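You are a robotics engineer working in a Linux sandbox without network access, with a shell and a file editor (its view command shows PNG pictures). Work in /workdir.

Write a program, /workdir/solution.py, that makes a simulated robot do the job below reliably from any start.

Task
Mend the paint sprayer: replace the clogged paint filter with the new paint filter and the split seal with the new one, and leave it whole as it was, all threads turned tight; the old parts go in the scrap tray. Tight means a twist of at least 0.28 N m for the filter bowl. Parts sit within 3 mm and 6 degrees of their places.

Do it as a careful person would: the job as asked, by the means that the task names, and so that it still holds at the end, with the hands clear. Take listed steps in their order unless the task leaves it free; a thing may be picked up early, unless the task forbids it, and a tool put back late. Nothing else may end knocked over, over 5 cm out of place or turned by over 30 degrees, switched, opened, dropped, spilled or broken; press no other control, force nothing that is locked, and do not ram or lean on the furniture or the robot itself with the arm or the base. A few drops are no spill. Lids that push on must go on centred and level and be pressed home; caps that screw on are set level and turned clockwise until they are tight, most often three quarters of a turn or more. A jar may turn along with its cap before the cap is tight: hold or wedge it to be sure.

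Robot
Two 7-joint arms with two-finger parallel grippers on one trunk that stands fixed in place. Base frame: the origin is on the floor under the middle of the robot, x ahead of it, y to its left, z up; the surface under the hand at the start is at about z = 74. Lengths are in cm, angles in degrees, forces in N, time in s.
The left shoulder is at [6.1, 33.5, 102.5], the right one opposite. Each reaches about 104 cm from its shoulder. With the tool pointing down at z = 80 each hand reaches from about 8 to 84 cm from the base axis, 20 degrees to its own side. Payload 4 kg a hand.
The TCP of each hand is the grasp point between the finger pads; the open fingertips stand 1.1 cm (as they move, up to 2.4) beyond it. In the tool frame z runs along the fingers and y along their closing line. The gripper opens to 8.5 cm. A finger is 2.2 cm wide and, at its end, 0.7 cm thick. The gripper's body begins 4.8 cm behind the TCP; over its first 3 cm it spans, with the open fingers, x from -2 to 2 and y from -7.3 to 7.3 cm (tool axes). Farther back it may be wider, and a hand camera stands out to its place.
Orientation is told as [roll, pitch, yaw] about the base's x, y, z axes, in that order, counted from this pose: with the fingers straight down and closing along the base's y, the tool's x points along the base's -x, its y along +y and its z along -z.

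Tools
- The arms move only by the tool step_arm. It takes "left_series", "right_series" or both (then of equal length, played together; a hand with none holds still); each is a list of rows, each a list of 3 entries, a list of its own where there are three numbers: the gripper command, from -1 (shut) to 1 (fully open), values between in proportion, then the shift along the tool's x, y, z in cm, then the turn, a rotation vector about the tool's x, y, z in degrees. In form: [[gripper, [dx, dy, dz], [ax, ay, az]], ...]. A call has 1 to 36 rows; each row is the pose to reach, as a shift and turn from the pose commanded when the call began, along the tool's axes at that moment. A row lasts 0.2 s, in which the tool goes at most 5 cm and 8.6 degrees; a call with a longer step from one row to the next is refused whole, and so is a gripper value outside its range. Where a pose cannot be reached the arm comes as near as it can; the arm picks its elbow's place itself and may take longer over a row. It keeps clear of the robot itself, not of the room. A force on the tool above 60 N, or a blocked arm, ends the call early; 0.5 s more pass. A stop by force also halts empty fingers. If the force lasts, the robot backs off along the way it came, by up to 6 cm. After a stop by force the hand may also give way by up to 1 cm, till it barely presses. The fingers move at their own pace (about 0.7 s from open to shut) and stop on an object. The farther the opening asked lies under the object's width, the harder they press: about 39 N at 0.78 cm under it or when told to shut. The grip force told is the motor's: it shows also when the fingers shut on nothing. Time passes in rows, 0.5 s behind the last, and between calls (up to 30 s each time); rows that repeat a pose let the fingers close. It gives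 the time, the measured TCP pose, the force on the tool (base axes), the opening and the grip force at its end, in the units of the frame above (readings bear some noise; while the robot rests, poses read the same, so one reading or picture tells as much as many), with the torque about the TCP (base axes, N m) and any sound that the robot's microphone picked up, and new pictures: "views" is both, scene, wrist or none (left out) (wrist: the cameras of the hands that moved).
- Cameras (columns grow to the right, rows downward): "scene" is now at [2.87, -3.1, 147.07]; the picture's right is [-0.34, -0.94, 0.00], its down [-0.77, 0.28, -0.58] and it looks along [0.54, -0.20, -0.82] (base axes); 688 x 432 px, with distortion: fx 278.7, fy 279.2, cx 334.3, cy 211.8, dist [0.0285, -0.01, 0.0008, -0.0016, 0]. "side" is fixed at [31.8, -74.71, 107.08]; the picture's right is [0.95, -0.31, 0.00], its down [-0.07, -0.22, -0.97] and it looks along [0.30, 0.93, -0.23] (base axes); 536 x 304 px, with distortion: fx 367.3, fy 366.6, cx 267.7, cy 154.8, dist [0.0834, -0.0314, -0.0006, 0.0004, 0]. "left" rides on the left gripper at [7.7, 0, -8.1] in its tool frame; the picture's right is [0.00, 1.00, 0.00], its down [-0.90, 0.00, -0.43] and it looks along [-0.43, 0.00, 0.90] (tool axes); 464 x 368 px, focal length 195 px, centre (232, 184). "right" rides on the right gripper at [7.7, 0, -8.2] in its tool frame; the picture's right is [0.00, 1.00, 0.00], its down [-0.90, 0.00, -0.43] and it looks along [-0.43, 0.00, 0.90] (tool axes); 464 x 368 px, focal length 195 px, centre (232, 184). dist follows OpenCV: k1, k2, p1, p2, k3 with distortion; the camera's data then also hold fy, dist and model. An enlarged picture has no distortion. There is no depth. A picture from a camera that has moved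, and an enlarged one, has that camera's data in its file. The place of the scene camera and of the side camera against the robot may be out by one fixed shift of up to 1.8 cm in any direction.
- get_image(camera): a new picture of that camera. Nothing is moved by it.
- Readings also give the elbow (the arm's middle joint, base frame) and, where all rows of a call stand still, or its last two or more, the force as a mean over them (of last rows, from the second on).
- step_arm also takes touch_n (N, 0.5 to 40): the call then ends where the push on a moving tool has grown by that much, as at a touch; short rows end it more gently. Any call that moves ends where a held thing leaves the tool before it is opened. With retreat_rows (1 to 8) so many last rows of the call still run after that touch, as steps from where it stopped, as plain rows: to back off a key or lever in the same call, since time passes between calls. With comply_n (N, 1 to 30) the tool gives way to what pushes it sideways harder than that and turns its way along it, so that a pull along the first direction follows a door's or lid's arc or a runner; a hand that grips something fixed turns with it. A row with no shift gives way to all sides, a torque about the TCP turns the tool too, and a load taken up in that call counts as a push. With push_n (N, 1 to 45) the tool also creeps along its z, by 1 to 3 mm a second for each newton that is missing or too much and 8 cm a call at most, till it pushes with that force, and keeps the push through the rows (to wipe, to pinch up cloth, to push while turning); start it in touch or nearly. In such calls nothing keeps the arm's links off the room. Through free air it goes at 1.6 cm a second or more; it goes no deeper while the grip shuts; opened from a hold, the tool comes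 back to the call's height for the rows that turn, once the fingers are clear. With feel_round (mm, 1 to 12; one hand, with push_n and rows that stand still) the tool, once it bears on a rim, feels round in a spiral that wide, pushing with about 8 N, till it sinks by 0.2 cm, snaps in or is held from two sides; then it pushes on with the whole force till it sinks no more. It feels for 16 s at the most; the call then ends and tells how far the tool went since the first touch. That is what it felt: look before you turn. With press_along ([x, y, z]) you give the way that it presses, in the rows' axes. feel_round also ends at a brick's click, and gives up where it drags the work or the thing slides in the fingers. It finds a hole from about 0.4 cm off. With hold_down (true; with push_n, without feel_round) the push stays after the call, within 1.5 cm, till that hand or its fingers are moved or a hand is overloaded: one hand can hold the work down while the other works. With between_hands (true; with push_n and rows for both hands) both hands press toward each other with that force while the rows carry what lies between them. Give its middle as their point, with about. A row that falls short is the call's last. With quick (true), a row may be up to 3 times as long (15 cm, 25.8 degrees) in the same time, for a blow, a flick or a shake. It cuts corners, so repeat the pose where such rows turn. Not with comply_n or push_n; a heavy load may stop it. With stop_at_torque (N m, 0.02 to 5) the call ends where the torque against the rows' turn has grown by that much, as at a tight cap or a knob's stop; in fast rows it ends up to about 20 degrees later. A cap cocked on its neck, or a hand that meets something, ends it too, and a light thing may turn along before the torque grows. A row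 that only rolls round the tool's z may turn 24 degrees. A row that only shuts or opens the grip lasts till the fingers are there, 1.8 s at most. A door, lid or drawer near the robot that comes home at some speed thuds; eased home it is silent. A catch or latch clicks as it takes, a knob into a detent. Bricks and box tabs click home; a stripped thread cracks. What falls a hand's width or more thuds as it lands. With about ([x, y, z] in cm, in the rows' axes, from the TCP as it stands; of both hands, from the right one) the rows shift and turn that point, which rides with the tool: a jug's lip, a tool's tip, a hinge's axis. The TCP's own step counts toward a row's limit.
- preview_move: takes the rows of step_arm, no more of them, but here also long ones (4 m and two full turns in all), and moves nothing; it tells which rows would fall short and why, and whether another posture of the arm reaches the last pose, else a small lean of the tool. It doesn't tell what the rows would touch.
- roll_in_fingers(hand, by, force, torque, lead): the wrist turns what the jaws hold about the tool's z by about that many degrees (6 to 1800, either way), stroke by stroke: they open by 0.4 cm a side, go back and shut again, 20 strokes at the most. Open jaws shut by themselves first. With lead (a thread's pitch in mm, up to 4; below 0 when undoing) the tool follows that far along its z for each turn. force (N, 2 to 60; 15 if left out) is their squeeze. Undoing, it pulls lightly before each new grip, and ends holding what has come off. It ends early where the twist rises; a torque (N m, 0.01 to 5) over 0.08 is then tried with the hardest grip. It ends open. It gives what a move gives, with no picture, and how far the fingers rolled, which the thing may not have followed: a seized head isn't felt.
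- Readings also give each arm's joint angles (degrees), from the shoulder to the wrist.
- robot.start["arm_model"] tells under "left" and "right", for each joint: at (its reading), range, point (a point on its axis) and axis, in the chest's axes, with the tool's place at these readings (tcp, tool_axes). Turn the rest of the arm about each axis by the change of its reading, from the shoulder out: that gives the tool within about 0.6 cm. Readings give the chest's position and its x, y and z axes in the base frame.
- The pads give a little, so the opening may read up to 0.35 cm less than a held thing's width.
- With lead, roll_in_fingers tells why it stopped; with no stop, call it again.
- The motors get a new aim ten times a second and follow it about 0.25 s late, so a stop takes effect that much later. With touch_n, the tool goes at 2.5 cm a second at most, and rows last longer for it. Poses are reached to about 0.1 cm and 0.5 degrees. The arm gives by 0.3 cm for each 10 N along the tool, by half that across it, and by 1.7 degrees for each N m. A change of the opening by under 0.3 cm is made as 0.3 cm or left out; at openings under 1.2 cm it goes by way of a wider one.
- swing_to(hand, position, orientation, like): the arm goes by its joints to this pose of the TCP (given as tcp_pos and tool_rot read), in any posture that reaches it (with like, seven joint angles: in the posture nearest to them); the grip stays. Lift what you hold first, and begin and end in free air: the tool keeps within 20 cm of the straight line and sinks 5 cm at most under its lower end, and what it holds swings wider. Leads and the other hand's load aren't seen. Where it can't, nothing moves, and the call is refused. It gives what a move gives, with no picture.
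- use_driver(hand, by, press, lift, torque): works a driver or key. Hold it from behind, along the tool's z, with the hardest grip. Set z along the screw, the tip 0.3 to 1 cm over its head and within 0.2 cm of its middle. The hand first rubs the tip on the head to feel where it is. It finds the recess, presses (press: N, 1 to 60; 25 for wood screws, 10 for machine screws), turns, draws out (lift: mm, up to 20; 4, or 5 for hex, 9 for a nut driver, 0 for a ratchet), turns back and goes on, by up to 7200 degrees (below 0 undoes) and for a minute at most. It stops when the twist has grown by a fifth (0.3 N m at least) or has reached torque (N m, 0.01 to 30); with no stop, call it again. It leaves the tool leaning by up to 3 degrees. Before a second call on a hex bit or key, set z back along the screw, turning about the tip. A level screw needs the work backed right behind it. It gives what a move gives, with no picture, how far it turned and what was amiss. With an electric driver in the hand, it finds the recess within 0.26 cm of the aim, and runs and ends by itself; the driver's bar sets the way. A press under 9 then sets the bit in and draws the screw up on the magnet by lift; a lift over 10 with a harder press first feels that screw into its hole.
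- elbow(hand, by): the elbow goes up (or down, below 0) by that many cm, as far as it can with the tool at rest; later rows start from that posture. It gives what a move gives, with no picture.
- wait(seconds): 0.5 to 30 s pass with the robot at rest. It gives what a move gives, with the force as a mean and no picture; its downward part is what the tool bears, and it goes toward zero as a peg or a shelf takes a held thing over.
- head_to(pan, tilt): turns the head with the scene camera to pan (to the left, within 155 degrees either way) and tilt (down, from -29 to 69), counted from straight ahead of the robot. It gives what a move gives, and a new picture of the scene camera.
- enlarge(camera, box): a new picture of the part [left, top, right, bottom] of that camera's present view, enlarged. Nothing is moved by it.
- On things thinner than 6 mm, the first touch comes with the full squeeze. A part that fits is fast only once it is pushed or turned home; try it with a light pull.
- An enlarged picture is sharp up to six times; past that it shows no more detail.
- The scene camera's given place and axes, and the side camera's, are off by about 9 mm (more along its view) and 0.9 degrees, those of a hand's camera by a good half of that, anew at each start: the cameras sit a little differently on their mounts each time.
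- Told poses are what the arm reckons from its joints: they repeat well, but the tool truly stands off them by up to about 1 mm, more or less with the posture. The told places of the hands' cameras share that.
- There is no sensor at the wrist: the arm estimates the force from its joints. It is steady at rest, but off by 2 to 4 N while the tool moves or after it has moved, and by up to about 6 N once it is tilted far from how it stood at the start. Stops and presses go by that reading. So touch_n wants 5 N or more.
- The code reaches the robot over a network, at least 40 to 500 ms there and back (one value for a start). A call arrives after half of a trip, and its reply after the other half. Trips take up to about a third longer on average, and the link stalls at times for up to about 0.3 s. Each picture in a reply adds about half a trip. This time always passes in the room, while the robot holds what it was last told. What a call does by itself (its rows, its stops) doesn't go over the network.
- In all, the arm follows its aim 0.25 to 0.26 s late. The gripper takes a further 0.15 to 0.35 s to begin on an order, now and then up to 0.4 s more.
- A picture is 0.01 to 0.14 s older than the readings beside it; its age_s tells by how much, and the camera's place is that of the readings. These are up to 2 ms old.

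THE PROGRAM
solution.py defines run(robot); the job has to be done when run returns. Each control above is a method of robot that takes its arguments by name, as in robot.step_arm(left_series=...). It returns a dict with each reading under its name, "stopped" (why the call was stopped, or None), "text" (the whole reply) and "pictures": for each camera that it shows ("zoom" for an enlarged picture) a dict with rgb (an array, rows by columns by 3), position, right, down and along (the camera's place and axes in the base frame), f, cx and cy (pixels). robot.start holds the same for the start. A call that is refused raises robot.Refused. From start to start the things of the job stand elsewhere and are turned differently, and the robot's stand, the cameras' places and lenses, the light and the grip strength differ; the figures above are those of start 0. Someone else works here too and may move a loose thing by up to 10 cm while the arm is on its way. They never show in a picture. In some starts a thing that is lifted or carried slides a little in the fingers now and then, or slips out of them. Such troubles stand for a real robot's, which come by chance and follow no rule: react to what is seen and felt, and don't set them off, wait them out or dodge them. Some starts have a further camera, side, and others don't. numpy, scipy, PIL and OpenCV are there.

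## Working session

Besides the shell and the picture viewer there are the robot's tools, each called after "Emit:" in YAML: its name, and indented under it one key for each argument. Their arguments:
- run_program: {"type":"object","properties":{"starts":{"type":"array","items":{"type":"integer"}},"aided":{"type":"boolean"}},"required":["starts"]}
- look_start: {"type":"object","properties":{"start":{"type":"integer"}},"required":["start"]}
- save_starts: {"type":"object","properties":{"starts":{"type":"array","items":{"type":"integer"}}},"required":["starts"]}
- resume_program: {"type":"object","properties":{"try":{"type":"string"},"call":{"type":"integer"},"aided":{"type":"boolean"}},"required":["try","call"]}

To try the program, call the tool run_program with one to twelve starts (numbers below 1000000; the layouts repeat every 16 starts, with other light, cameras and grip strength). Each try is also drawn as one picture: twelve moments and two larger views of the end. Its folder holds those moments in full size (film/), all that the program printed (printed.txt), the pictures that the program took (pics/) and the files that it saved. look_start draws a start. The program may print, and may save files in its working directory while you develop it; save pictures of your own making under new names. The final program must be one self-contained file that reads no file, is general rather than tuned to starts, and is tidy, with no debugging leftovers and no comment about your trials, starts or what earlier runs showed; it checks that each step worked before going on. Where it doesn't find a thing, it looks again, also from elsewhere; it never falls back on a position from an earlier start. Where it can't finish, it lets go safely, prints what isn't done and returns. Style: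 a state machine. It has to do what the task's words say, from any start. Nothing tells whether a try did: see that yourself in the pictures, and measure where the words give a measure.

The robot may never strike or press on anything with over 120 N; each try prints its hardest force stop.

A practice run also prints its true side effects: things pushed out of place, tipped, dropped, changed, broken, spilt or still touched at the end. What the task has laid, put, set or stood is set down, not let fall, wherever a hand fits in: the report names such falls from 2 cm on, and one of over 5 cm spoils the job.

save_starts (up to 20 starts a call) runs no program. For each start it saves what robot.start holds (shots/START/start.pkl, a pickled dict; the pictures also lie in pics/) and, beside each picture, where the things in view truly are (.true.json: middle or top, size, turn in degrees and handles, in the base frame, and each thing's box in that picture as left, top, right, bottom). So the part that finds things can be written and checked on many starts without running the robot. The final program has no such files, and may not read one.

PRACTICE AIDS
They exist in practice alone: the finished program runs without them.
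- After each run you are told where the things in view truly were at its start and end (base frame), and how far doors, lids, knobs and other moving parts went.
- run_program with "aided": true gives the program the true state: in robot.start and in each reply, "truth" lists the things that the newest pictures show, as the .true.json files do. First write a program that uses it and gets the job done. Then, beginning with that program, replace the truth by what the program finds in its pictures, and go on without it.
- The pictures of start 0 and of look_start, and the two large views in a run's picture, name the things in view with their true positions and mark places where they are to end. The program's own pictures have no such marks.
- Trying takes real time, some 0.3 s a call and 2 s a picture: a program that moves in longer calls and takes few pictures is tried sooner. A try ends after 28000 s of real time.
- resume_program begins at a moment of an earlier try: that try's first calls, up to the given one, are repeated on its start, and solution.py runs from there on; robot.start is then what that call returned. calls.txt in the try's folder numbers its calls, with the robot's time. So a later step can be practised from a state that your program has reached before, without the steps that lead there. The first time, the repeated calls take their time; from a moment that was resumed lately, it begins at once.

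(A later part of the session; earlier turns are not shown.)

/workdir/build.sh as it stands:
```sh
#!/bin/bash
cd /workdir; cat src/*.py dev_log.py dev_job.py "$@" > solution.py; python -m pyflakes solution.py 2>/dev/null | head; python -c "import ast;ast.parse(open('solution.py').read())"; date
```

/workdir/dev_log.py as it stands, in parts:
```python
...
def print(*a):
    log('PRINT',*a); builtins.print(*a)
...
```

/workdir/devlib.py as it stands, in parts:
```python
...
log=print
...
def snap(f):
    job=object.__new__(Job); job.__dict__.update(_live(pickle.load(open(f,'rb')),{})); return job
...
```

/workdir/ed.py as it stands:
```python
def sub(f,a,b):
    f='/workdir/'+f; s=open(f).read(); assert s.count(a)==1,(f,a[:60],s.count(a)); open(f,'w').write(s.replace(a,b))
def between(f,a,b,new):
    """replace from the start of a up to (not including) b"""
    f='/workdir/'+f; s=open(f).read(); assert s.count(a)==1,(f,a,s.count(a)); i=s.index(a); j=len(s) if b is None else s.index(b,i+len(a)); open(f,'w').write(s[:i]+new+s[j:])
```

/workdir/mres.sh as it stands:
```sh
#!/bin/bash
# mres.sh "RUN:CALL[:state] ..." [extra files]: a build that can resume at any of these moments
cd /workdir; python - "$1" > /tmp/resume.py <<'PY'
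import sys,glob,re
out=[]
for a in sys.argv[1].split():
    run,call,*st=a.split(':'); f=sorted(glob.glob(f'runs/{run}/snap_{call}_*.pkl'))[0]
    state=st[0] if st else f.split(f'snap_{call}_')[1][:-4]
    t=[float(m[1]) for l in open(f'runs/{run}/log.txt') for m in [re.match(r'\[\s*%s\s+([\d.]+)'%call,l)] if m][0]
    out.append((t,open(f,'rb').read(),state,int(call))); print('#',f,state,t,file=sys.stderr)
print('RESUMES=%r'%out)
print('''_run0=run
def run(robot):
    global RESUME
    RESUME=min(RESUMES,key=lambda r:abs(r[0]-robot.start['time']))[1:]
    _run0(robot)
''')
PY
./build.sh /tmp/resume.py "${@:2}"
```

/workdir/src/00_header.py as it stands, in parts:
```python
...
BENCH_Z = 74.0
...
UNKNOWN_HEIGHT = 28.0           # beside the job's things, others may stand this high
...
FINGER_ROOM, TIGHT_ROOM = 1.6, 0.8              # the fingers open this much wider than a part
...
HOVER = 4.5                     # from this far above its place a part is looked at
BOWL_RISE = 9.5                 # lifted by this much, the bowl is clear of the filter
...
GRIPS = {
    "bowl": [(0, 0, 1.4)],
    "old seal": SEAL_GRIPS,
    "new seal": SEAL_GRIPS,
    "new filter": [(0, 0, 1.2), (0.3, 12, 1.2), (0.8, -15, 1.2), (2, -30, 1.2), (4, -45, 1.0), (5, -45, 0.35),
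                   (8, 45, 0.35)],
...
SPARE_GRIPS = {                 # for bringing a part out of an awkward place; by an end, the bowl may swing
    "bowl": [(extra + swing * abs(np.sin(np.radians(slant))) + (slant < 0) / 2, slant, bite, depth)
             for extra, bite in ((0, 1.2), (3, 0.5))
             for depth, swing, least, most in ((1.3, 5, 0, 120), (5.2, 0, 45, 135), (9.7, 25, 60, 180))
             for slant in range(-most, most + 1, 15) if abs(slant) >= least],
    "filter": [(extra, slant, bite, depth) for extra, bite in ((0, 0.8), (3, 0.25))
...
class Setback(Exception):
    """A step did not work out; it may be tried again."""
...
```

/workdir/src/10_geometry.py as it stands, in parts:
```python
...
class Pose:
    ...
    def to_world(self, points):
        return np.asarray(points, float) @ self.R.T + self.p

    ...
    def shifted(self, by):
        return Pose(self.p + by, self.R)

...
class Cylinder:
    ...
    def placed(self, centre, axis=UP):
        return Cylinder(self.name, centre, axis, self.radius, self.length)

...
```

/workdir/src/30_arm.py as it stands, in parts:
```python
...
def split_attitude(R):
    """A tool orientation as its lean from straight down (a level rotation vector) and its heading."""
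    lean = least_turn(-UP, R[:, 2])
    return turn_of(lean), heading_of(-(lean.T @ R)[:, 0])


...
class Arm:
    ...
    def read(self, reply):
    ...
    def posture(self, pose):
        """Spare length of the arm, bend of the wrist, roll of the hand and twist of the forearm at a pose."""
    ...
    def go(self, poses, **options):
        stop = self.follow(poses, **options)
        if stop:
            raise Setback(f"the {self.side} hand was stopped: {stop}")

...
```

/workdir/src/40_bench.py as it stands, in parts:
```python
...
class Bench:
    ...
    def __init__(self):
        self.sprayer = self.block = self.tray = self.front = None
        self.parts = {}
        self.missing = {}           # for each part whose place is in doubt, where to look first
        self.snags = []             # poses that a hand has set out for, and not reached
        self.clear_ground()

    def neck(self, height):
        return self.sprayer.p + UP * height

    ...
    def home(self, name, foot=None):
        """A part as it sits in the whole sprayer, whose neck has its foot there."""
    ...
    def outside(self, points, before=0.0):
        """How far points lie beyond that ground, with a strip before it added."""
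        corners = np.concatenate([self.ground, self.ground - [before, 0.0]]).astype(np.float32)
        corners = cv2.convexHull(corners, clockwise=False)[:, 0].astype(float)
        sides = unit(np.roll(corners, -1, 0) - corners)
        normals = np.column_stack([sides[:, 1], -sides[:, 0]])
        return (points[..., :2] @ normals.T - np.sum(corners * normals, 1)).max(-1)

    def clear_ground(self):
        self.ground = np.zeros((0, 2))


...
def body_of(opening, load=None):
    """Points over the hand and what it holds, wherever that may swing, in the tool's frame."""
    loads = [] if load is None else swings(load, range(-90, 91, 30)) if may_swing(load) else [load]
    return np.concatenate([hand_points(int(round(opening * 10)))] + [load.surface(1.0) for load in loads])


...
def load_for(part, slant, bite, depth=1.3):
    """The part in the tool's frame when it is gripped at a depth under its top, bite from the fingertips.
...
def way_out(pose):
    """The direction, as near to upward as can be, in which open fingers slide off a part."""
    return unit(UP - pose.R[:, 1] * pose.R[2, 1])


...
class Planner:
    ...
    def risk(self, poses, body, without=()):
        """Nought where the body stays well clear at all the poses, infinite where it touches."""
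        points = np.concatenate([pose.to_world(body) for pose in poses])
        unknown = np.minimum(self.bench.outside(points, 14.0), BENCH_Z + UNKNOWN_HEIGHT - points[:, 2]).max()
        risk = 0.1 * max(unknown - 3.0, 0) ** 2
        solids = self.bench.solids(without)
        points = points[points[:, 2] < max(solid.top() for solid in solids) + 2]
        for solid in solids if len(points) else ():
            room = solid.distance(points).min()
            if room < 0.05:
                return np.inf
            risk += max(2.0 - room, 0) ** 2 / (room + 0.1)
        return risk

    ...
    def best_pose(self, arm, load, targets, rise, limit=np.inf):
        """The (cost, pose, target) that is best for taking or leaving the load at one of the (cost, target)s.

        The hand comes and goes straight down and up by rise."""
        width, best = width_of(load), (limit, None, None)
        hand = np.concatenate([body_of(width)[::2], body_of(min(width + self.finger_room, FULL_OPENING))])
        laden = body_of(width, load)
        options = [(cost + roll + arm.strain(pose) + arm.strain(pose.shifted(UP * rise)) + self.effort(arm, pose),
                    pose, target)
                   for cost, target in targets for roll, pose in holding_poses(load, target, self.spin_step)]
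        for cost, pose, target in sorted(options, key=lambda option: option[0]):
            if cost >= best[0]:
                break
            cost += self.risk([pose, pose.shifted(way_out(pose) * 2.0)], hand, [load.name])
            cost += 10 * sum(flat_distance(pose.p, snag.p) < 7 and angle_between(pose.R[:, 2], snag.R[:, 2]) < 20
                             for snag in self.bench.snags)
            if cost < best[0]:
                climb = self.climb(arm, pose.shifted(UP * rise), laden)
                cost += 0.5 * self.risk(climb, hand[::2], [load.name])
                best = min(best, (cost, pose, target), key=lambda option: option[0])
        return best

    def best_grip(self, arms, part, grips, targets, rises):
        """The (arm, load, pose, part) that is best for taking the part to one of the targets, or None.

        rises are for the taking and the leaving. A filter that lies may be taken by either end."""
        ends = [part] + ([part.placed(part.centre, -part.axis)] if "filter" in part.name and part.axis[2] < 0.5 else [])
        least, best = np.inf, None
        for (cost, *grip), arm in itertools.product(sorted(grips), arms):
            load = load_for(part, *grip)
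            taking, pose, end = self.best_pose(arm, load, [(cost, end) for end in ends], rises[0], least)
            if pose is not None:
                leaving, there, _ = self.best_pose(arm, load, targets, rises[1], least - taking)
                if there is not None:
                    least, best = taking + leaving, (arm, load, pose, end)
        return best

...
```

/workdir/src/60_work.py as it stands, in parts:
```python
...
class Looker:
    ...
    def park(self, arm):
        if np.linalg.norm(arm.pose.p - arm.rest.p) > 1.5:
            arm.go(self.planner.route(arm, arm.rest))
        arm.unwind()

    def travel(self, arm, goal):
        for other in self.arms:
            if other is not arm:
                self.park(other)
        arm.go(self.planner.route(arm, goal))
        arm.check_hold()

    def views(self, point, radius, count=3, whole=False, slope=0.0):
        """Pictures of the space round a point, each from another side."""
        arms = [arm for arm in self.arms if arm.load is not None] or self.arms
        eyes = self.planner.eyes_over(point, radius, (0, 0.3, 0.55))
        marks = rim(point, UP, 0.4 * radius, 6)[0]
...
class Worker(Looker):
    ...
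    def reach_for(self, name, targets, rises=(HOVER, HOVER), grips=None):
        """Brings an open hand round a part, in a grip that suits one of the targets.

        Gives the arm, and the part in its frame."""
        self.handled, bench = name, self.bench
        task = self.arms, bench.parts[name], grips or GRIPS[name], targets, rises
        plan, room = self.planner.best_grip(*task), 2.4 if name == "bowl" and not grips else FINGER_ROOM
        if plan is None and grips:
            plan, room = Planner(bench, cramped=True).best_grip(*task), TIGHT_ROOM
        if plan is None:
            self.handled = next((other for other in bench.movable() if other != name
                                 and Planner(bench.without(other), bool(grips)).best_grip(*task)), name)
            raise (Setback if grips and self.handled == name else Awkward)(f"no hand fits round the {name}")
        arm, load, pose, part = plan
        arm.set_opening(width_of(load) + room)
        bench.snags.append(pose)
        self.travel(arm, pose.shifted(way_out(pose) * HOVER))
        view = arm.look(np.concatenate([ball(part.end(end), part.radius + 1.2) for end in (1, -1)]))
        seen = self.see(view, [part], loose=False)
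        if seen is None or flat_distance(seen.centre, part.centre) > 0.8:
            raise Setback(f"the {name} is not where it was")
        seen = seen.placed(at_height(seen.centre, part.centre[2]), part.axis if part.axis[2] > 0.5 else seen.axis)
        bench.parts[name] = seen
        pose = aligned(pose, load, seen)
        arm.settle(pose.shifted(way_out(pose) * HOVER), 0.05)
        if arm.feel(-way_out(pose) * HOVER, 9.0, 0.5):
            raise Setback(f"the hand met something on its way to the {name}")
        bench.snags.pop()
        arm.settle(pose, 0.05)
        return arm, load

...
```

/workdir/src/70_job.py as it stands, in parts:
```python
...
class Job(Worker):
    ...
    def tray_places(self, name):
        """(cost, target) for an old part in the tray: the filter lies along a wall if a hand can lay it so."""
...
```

Emit:
resume_program:
  try: "062_start0"
  call: 331
  aided: true

```text
start 0: the program ran to its end; ended at 1280 s after 104 calls; force stops 0; side effects: none; picture: runs/063_start0/film.png
truly, at the start (base frame, cm): new seal middle [66.5, -7.5, 76.6], turned 180.0 degrees; new paint filter middle [60.7, -2.3, 77.6], turned 95.0 degrees; filter bowl middle [59.0, 5.0, 84.6], turned -90.0 degrees; scrap tray top [50.8, -17.5, 74.4], turned -93.0 degrees; scrap tray middle [50.8, -17.5, 75.5], turned -93.0 degrees; tub of joint compound middle [52.0, -57.0, 93.5], turned -76.0 degrees
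truly, at the end (base frame, cm): new seal middle [59.1, 5.0, 81.0], turned -168.0 degrees; new paint filter middle [59.0, 5.0, 84.4], turned -62.0 degrees; filter bowl middle [59.0, 5.0, 84.6], turned -86.0 degrees; clogged paint filter middle [49.1, -15.7, 75.6], turned -11.0 degrees; split seal middle [53.7, -16.7, 74.6], turned 136.0 degrees; scrap tray top [50.8, -17.5, 74.4], turned -93.0 degrees; tub of joint compound middle [52.0, -57.0, 93.5], turned -76.0 degrees; cup of water middle [51.0, -77.0, 93.5], turned -86.0 degrees; countertop sample middle [55.0, 39.5, 74.9], turned 3.0 degrees; brown mailer right front ear middle [49.8, 57.7, 74.1], turned to -0.0 degrees (shut 90.0, open 0.0); brown mailer right inner wall middle [59.0, 49.8, 74.1], turned to 0.0 degrees (shut 90.0, open 0.0); brown mailer right wall top middle [59.0, 53.3, 74.1], turned to 0.0 degrees (shut 90.0, open 0.0); brown mailer right outer wall middle [59.0, 56.9, 74.1], turned to 0.0 degrees (shut 90.0, open 0.0); brown mailer front wall middle [49.7, 70.0, 74.1], turned to 0.0 degrees (shut 90.0, open 0.0)
truly, parts that move: brown mailer right front ear turns from 90 (shut) to 0 (open) degrees: -0 at the start, -0 to -0 on the way, -0 at the end; brown mailer right inner wall turns from 90 (shut) to 0 (open) degrees: 0 at the start, 0 to 0 on the way, 0 at the end; brown mailer right wall top turns from 90 (shut) to 0 (open) degrees: 0 at the start, 0 to 0 on the way, 0 at the end; brown mailer right outer wall turns from 90 (shut) to 0 (open) degrees: 0 at the start, 0 to 0 on the way, 0 at the end; brown mailer front wall turns from 90 (shut) to 0 (open) degrees: 0 at the start, 0 to 0 on the way, 0 at the end; brown mailer right back ear turns from 90 (shut) to 0 (open) degrees: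 0 at the start, 0 to 0 on the way, 0 at the end
The sprayer is mended.
```

Emit:
resume_program:
  try: "062_start7"
  call: 328
  aided: true

```text
start 7: the program ran to its end; ended at 1284 s after 134 calls; force stops 0; side effects: none; picture: runs/064_start7/film.png
truly, at the start (base frame, cm): new seal middle [66.5, 12.5, 76.6], turned 180.0 degrees; new paint filter middle [56.6, 32.3, 78.4], turned -32.0 degrees; filter bowl middle [59.0, 25.0, 84.6], turned -90.0 degrees; scrap tray top [53.7, 9.0, 74.4], turned -122.0 degrees; scrap tray middle [53.7, 9.0, 75.5], turned -122.0 degrees; tub of joint compound middle [52.0, -37.0, 93.5], turned -76.0 degrees; countertop sample middle [55.0, 59.5, 74.9], turned 3.0 degrees
truly, at the end (base frame, cm): new seal middle [59.0, 25.0, 81.0], turned 130.0 degrees; new paint filter middle [59.0, 25.0, 84.4], turned -124.0 degrees; filter bowl middle [59.0, 25.0, 84.6], turned -158.0 degrees; clogged paint filter middle [51.8, 10.5, 75.6], turned -174.0 degrees; split seal middle [56.1, 7.4, 74.6], turned -15.0 degrees; scrap tray top [53.7, 9.0, 74.4], turned -122.0 degrees; tub of joint compound middle [52.0, -37.0, 93.5], turned -76.0 degrees; cup of water middle [51.0, -57.0, 93.5], turned -86.0 degrees; countertop sample middle [55.0, 59.5, 74.9], turned 3.0 degrees
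truly, parts that move: brown mailer right inner wall turns from 90 (shut) to 0 (open) degrees: 0 at the start, 0 to 0 on the way, 0 at the end; brown mailer right wall top turns from 90 (shut) to 0 (open) degrees: 0 at the start, 0 to 0 on the way, 0 at the end; brown mailer right front ear turns from 90 (shut) to 0 (open) degrees: -0 at the start, -0 to -0 on the way, -0 at the end; brown mailer right outer wall turns from 90 (shut) to 0 (open) degrees: 0 at the start, 0 to 0 on the way, 0 at the end; brown mailer right back ear turns from 90 (shut) to 0 (open) degrees: 0 at the start, 0 to 0 on the way, 0 at the end; brown mailer front wall turns from 90 (shut) to 0 (open) degrees: 0 at the start, 0 to 0 on the way, 0 at the end; brown mailer back wall turns from 90 (shut) to 0 (open) degrees: -0 at the start, -0 to -0 on the way, -0 at the end; brown mailer right lid wing turns from 90 (shut) to 0 (open) degrees: 0 at the start, 0 to 0 on the way, 0 at the end
bring_out: no hand fits round the new filter
fit_filter: no hand fits round the new filter
The sprayer is mended.
```

Emit:
resume_program:
  try: "062_start3"
  call: 287
  aided: true

```text
start 3: the program ran to its end; ended at 1175 s after 142 calls; force stops 0; side effects: sprayer old seal on the floor; picture: runs/065_start3/film.png
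truly, at the start (base frame, cm): new seal middle [66.5, -12.5, 76.6], turned 180.0 degrees; new paint filter middle [75.6, -0.6, 77.6], turned 28.0 degrees; filter bowl middle [59.0, 0.0, 84.6], turned -90.0 degrees; scrap tray top [61.3, -25.3, 74.4], turned -122.0 degrees; scrap tray middle [61.3, -25.3, 75.5], turned -122.0 degrees; countertop sample middle [55.0, 34.5, 74.9], turned 3.0 degrees
truly, at the end (base frame, cm): new seal middle [59.0, -0.1, 81.0], turned -136.0 degrees; new paint filter middle [59.0, -0.1, 84.4], turned -168.0 degrees; filter bowl middle [59.0, 0.0, 84.6], turned 5.0 degrees; clogged paint filter middle [63.1, -25.5, 75.6], turned 59.0 degrees; scrap tray top [61.3, -25.3, 74.4], turned -122.0 degrees; tub of joint compound middle [52.0, -62.0, 93.5], turned -76.0 degrees; brown mailer right front ear middle [49.8, 52.7, 74.1], turned to -0.0 degrees (shut 90.0, open 0.0); countertop sample middle [55.0, 34.5, 74.9], turned 3.0 degrees; brown mailer right inner wall middle [59.0, 44.8, 74.1], turned to 0.0 degrees (shut 90.0, open 0.0); brown mailer right wall top middle [59.0, 48.3, 74.1], turned to 0.0 degrees (shut 90.0, open 0.0); brown mailer right outer wall middle [59.0, 51.9, 74.1], turned to 0.0 degrees (shut 90.0, open 0.0); cup of water middle [51.0, -82.0, 93.5], turned -86.0 degrees; brown mailer front wall middle [49.7, 65.0, 74.1], turned to 0.0 degrees (shut 90.0, open 0.0); brown mailer middle [59.0, 65.0, 74.1], turned -90.0 degrees
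truly, parts that move: brown mailer right front ear turns from 90 (shut) to 0 (open) degrees: -0 at the start, -0 to -0 on the way, -0 at the end; brown mailer right inner wall turns from 90 (shut) to 0 (open) degrees: 0 at the start, 0 to 0 on the way, 0 at the end; brown mailer right wall top turns from 90 (shut) to 0 (open) degrees: 0 at the start, 0 to 0 on the way, 0 at the end; brown mailer right outer wall turns from 90 (shut) to 0 (open) degrees: 0 at the start, 0 to 0 on the way, 0 at the end; brown mailer front wall turns from 90 (shut) to 0 (open) degrees: 0 at the start, 0 to 0 on the way, 0 at the end; brown mailer right back ear turns from 90 (shut) to 0 (open) degrees: 0 at the start, 0 to 0 on the way, 0 at the end; brown mailer right lid wing turns from 90 (shut) to 0 (open) degrees: 0 at the start, 0 to 0 on the way, 0 at the end; brown mailer back wall turns from 90 (shut) to 0 (open) degrees: -0 at the start, -0 to -0 on the way, -0 at the end
bring_out: no hand fits round the new filter
fit_filter: no hand fits round the new filter
Not done: the split seal is not in the tray.
```

Emit:
resume_program:
  try: "062_start13"
  call: 281
  aided: true

```text
start 13: the program ran to its end; ended at 1024 s after 90 calls; force stops 1, the hardest at 77 N; side effects: none; picture: runs/066_start13/film.png
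truly, at the start (base frame, cm): new seal middle [71.5, -2.5, 76.6], turned 180.0 degrees; new paint filter middle [71.7, -11.1, 77.6], turned 119.0 degrees; filter bowl middle [64.0, 10.0, 84.6], turned -90.0 degrees; scrap tray top [58.0, -11.3, 74.4], turned -110.0 degrees
truly, at the end (base frame, cm): new seal middle [64.0, 10.0, 81.0], turned -59.0 degrees; new paint filter middle [87.1, -20.3, 75.2], turned 153.0 degrees; filter bowl middle [69.7, 35.1, 79.4], turned -57.0 degrees; clogged paint filter middle [59.6, -10.4, 75.6], turned 160.0 degrees; split seal middle [55.3, -9.5, 74.6], turned -55.0 degrees; scrap tray top [58.0, -11.3, 74.4], turned -110.0 degrees; tub of joint compound middle [57.0, -52.0, 93.5], turned -76.0 degrees; cup of water middle [56.0, -72.0, 93.5], turned -86.0 degrees; countertop sample middle [60.0, 44.5, 74.9], turned 3.0 degrees; brown mailer right front ear middle [54.8, 62.7, 74.1], turned to -0.0 degrees (shut 90.0, open 0.0); compound mixer paddle middle [80.7, -57.0, 126.9], turned to -0.0 degrees (shut 0.0, open 360.0); brown mailer right inner wall middle [64.0, 54.8, 74.1], turned to 0.0 degrees (shut 90.0, open 0.0); brown mailer right wall top middle [64.0, 58.3, 74.1], turned to 0.0 degrees (shut 90.0, open 0.0)
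truly, parts that move: compound mixer paddle turns from 0 (shut) to 360 (open) degrees: -0 at the start, -0 to -0 on the way, -0 at the end; brown mailer right front ear turns from 90 (shut) to 0 (open) degrees: -0 at the start, -0 to -0 on the way, -0 at the end; brown mailer right inner wall turns from 90 (shut) to 0 (open) degrees: 0 at the start, 0 to 0 on the way, 0 at the end; brown mailer right wall top turns from 90 (shut) to 0 (open) degrees: 0 at the start, 0 to 0 on the way, 0 at the end; brown mailer right outer wall turns from 90 (shut) to 0 (open) degrees: 0 at the start, 0 to 0 on the way, 0 at the end; brown mailer right back ear turns from 90 (shut) to 0 (open) degrees: 0 at the start, 0 to 0 on the way, 0 at the end; brown mailer right lid wing turns from 90 (shut) to 0 (open) degrees: 0 at the start, 0 to 0 on the way, 0 at the end; brown mailer back wall turns from 90 (shut) to 0 (open) degrees: -0 at the start, -0 to -0 on the way, -0 at the end
fit_filter: the right hand was stopped: stopped in row 22 (right hand): the arm was blocked (hand on something outside); the commanded pose is now the measured one
fit_filter: the right hand was stopped: stopped in row 22 (right hand): the arm was blocked (hand on something outside); the commanded pose is now the measured one
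fit_filter: the right hand was stopped: stopped in row 22 (right hand): the arm was blocked (hand on something outside); the commanded pose is now the measured one
fit_filter: the right hand was stopped: stopped in row 3 (right hand): the force on the tool passed its limit at 77 N (the readings are from after the stop); the commanded pose is now the measured one
fit_filter: the right hand was stopped: stopped in row 22 (right hand): the arm was blocked (hand on something outside); the commanded pose is now the measured one
Not done: the new filter is not fitted; the bowl is not on; the bowl is not tight.
```

```bash
cd /workdir; grep -h "GRIP" runs/066_start13/log.txt | cut -c1-230; for n in "bowl" "old filter" "old seal" "new seal" "new filter"; do echo "$n: $(grep -h "GRIP $n" runs/0{27,30,48,49,50,51,52,53,54,62}_*/log.txt 2>/dev/null | sed 's/.*risk \([0-9.inf]*\).*/\1/' | sort -n | awk '{a[NR]=$1} END{print NR, a[int(NR*.5)], a[int(NR*.8)], a[int(NR*.9)], a[int(NR*.95)], a[NR]}')"; done; cat > t55.py <<'E'
from devplan import *
j=snap('runs/062_start13/snap_281_fit_filter.pkl'); b=j.bench; p=b.parts['new filter']
print(b.ground.min(0),b.ground.max(0),b.outside(p.centre,14))
for g in sorted(SPARE_GRIPS['filter']):
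    for arm in j.arms:
        load=load_for(p,*g[1:]); c,pose,_=j.planner.best_pose(arm,load,[(g[0],p),(g[0],p.placed(p.centre,-p.axis))],HOVER,75)
        if pose is not None: print(g,arm.side,round(c),np.round(split_attitude(pose.R)[0][:2]),round(split_attitude(pose.R)[1]),np.round(arm.posture(pose)))
E
python t55.py
```

```text
[281    0.0   0.8] GRIP new filter right slant -45 centre [1.63 0.   3.72] at [ 85.34 -23.56  76.66] lean [ 40. -21.] hd -117 posture [  3.7  57.2 -92.2  39.5] risk 50.3 part [ 87.06 -20.19  75.18] truth ([87.1, -20.3, 75.2], 90)
[298  775.2  20.9] GRIP new filter right slant -45 centre [1.63 0.   3.72] at [ 85.25 -23.62  76.66] lean [ 40. -21.] hd -118 posture [  3.9  56.1 -92.5  39.9] risk 50.3 part [ 87.01 -20.27  75.18] truth ([87.1, -20.3, 75.2], 90)
[315  833.8  39.9] GRIP new filter right slant -45 centre [1.63 0.   3.72] at [ 85.27 -23.59  76.66] lean [ 40. -21.] hd -118 posture [  3.9  56.3 -92.4  39.8] risk 50.3 part [ 87.02 -20.24  75.18] truth ([87.1, -20.3, 75.2], 90)
[332  892.2  59.3] GRIP new filter right slant -45 centre [1.63 0.   3.72] at [ 85.28 -23.58  76.66] lean [ 40. -21.] hd -117 posture [  3.8  56.5 -92.4  39.7] risk 50.3 part [ 87.02 -20.23  75.18] truth ([87.1, -20.3, 75.2], 90)
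[351  951.3  78.2] GRIP new filter right slant -45 centre [1.63 0.   3.72] at [ 85.25 -23.62  76.66] lean [ 40. -21.] hd -118 posture [  3.9  56.4 -92.5  39.8] risk 50.3 part [ 87.   -20.27  75.18] truth ([87.1, -20.3, 75.2], 90)
bowl: 268 0.0 2.6 5.4 7.3 16.4
old filter: 65 0.0 0.0 0.0 0.7 1.5
old seal: 67 2.2 2.2 2.2 4.8 10.0
new seal: 73 1.3 1.8 4.8 4.9 12.2
new filter: 77 0.1 6.4 16.4 34.0 50.3
[ 49.46 -19.73] [83.26 28.74] 15.112159693054508
(3, -75, 0.25, 1.3) right 69 [  7. -20.] -115 [  5.  49. -56.   7.]
(3, -75, 0.25, 3.6) right 66 [  7. -20.] -115 [  3.  52. -55.   7.]
(3, -45, 0.25, 1.3) right 72 [ 40. -21.] -117 [  4.  57. -92.  40.]
(3, -45, 0.25, 3.6) right 72 [ 40. -21.] -117 [  3.  58. -89.  39.]
(3, 75, 0.25, 1.3) right 70 [  7. -20.] 65 [  5.  49. 124.   7.]
(3, 75, 0.25, 3.6) right 66 [  7. -20.] 65 [  3.  52. 125.   7.]
(4, 360, 0.8, -0.3) right 61 [-14. -27.] 153 [ 4. 52. 62. 39.]
(4, 360, 0.8, 0.3) right 61 [-14. -27.] -27 [   4.   52. -118.   39.]
(7, 360, 0.25, -0.3) right 46 [-21. -40.] 153 [ 8. 42. 97. 72.]
(7, 360, 0.25, 0.3) right 46 [-21. -40.] -27 [  8.  42. -83.  72.]
```

```bash
cd /workdir; cat > /tmp/e.py <<'E'
from ed import *
sub('src/60_work.py','''        bench.snags.append(pose)
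        self.travel(arm, pose.shifted(way_out(pose) * HOVER))
''','''        try:
            self.travel(arm, pose.shifted(way_out(pose) * HOVER))
        except Setback:
            bench.snags.append(pose)
            raise
''')
sub('src/60_work.py','''            raise Setback(f"the hand met something on its way to the {name}")
        bench.snags.pop()
''','''            bench.snags.append(pose)
            raise Setback(f"the hand met something on its way to the {name}")
''')
sub('src/40_bench.py','''# poses that a hand has set out for, and not reached''','''# poses that a hand has set out for and not reached''')
sub('src/40_bench.py','''cost += 10 * sum(flat_distance''','''cost += 25 * sum(flat_distance''')
sub('src/40_bench.py','''        unknown = np.minimum(self.bench.outside(points, 14.0), BENCH_Z + UNKNOWN_HEIGHT - points[:, 2]).max()
        risk = 0.1 * max(unknown - 3.0, 0) ** 2
''','''        risk = 0.1 * max(self.bench.trespass(points) - 3.0, 0) ** 2
''')
sub('src/40_bench.py','''    def clear_ground(self):''','''    def trespass(self, points):
        """How deep points reach into the space where other things may stand."""
        return np.minimum(self.outside(points, 14.0), BENCH_Z + UNKNOWN_HEIGHT - points[:, 2]).max()

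    def clear_ground(self):''')
sub('src/60_work.py','''    def travel(self, arm, goal):
        for other in self.arms:
            if other is not arm:
                self.park(other)
        arm.go(self.planner.route(arm, goal))
''','''    def travel(self, arm, goal):
        """Moves one hand with the other at rest; into uncharted space it feels its way."""
        for other in self.arms:
            if other is not arm:
                self.park(other)
        route, body = self.planner.route(arm, goal), body_of(arm.opening, arm.load)
        charted = max((k for k, pose in enumerate(route, 1) if self.bench.trespass(pose.to_world(body)) < 9), default=0)
        if charted<len(route): log('feeling',len(route)-charted,goal.p)
        arm.go(route[:charted])
        arm.go(route[charted:], touch_n=15)
''')
sub('src/60_work.py','''        plan, room = self.planner.best_grip(*task), 2.4 if name == "bowl" and not grips else FINGER_ROOM
''','''        plan = self.planner.best_grip(*task, np.inf if grips else AWKWARD_COST)
        room = 2.4 if name == "bowl" and not grips else FINGER_ROOM
''')
sub('src/40_bench.py','''    def best_grip(self, arms, part, grips, targets, rises):''','''    def best_grip(self, arms, part, grips, targets, rises, limit=np.inf):''')
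sub('src/40_bench.py','''        least, best = np.inf, None
        for (cost, *grip), arm in itertools.product(sorted(grips), arms):
            load = load_for(part, *grip)''','''        least, best = limit, None
        for (cost, *grip), arm in itertools.product(sorted(grips), arms):
            load = load_for(part, *grip)''')
E
grep -n "leaving, there" -B4 -A4 src/40_bench.py; cat > t56.py <<'E'
from devplan import *
import collections
R=collections.defaultdict(list)
def total(j,name,targets,rises):
    p=j.bench.parts[name]; g=j.planner.best_grip(j.arms,p,GRIPS[name],targets,rises)
    if g is None: return np.inf,np.inf
    ex=min(c for c,*gr in GRIPS[name] if np.allclose(load_for(p,*gr).centre,g[1].centre) and np.allclose(load_for(p,*gr).axis,g[1].axis))
    return round(j.planner.best_pose(g[0],g[1],[(ex,g[3])],rises[0])[0]),round(j.planner.best_pose(g[0],g[1],targets,rises[1])[0])
for d in sorted(glob.glob('runs/062_start*')+glob.glob('runs/05[0-4]_start*')):
    for st,name in (('scrap_filter','old filter'),('scrap_seal','old seal'),('fit_seal','new seal'),('fit_filter','new filter'),('put_on_bowl','bowl')):
        fs=sorted(glob.glob(f'{d}/snap*_{st}.pkl'),key=lambda f:int(f.split('snap_')[1].split('_')[0]))
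        for f in fs[:2]:
            try:
                j=snap(f); b=j.bench
                T=j.tray_places(name) if 'old' in name else [(0,b.home(name,b.neck(.8) if name=='bowl' else None))]
                R[name].append(total(j,name,T,(HOVER,BOWL_RISE if name=='bowl' else HOVER)))
            except Exception as e: pass
for k,v in R.items(): print(k,len(v),sorted(v,key=sum)[-14:])
E
time python t56.py
```

```text
272-        for (cost, *grip), arm in itertools.product(sorted(grips), arms):
273-            load = load_for(part, *grip)
274-            taking, pose, end = self.best_pose(arm, load, [(cost, end) for end in ends], rises[0], least)
275-            if pose is not None:
276:                leaving, there, _ = self.best_pose(arm, load, targets, rises[1], least - taking)
277-                if there is not None:
278-                    least, best = taking + leaving, (arm, load, pose, end)
279-        return best
280-
bowl 25 [(1, 1), (1, 1), (2, 0), (2, 1), (3, 0), (3, 1), (3, 1), (3, 1), (3, 1), (7, 1), (7, 1), (7, 1), (8, 1), (inf, inf)]
old filter 25 [(0, 14), (1, 13), (1, 13), (1, 13), (1, 13), (1, 13), (1, 14), (0, 15), (1, 15), (1, 15), (1, 15), (1, 15), (1, 16), (1, 16)]
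old seal 25 [(21, 8), (21, 8), (21, 8), (21, 8), (21, 8), (21, 8), (21, 8), (21, 8), (21, 8), (21, 9), (21, 9), (21, 13), (46, 3), (inf, inf)]
new seal 30 [(9, 22), (11, 21), (11, 21), (10, 22), (11, 21), (10, 22), (11, 24), (11, 24), (45, 13), (45, 13), (46, 13), (47, 13), (59, 13), (inf, inf)]
new filter 33 [(3, 1), (18, 0), (21, 0), (23, 1), (34, 0), (43, 1), (78, 1), (inf, inf), (inf, inf), (inf, inf), (inf, inf), (inf, inf), (inf, inf), (inf, inf)]
real	2m18.343s
user	2m9.301s
sys	0m0.418s
```

```bash
cd /workdir; python - <<'E'
s=open('/tmp/e.py').read()
a=s.index("sub('src/60_work.py','''        plan, room = self.planner.best_grip"); b=s.index("sub('src/40_bench.py','''    def best_grip")
s=s[:a]+"""sub('src/60_work.py','''grips or GRIPS[name], targets, rises
''','''grips or GRIPS[name], targets, rises, np.inf if grips else AWKWARD_COST
''')
sub('src/00_header.py','''OLD_PARTS = (''','''AWKWARD_COST = 100.0            # a part whose usual grips cost more than this is brought out first
OLD_PARTS = (''')
"""+s[b:]
open('/tmp/e.py','w').write(s)
E
python /tmp/e.py; ./mres.sh "062_start13:281"
```

```text
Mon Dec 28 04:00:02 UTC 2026# runs/062_start13/snap_281_fit_filter.pkl fit_filter 727.1
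```

Emit:
resume_program:
  try: "062_start13"
  call: 281
  aided: true

```text
start 13: the program ran to its end; ended at 1131 s after 108 calls; force stops 0; side effects: none; picture: runs/067_start13/film.png
truly, at the start (base frame, cm): new seal middle [71.5, -2.5, 76.6], turned 180.0 degrees; new paint filter middle [71.7, -11.1, 77.6], turned 119.0 degrees; filter bowl middle [64.0, 10.0, 84.6], turned -90.0 degrees; scrap tray top [58.0, -11.3, 74.4], turned -110.0 degrees
truly, at the end (base frame, cm): new seal middle [64.0, 10.0, 81.0], turned -59.0 degrees; new paint filter middle [64.0, 10.0, 84.4], turned -129.0 degrees; filter bowl middle [64.0, 10.0, 84.6], turned -115.0 degrees; clogged paint filter middle [59.6, -10.4, 75.6], turned 160.0 degrees; split seal middle [55.3, -9.5, 74.6], turned -55.0 degrees; scrap tray top [58.0, -11.3, 74.4], turned -110.0 degrees; tub of joint compound middle [57.0, -52.0, 93.5], turned -76.0 degrees; cup of water middle [56.0, -72.0, 93.5], turned -86.0 degrees; countertop sample middle [60.0, 44.5, 74.9], turned 3.0 degrees; brown mailer right front ear middle [54.8, 62.7, 74.1], turned to -0.0 degrees (shut 90.0, open 0.0); compound mixer paddle middle [80.7, -57.0, 126.9], turned to -0.0 degrees (shut 0.0, open 360.0); brown mailer right inner wall middle [64.0, 54.8, 74.1], turned to 0.0 degrees (shut 90.0, open 0.0); brown mailer right wall top middle [64.0, 58.3, 74.1], turned to 0.0 degrees (shut 90.0, open 0.0)
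truly, parts that move: brown mailer right inner wall turns from 90 (shut) to 0 (open) degrees: 0 at the start, 0 to 0 on the way, 0 at the end; compound mixer paddle turns from 0 (shut) to 360 (open) degrees: -0 at the start, -0 to -0 on the way, -0 at the end; brown mailer right wall top turns from 90 (shut) to 0 (open) degrees: 0 at the start, 0 to 0 on the way, 0 at the end; brown mailer right front ear turns from 90 (shut) to 0 (open) degrees: -0 at the start, -0 to -0 on the way, -0 at the end; brown mailer right outer wall turns from 90 (shut) to 0 (open) degrees: 0 at the start, 0 to 0 on the way, 0 at the end; brown mailer right back ear turns from 90 (shut) to 0 (open) degrees: 0 at the start, 0 to 0 on the way, 0 at the end; brown mailer right lid wing turns from 90 (shut) to 0 (open) degrees: 0 at the start, 0 to 0 on the way, 0 at the end; brown mailer front wall turns from 90 (shut) to 0 (open) degrees: 0 at the start, 0 to 0 on the way, 0 at the end
fit_filter: the right hand was stopped: stopped in row 7 (right hand): the force on the tool changed by as much as was asked; the commanded pose now lies on the row's line, as far along as the tool got
fit_filter: no hand fits round the new filter
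The sprayer is mended.
```

```bash
cd /workdir; cp -r src src_bak_067; ./build.sh
```

```text
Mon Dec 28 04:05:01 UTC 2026
```

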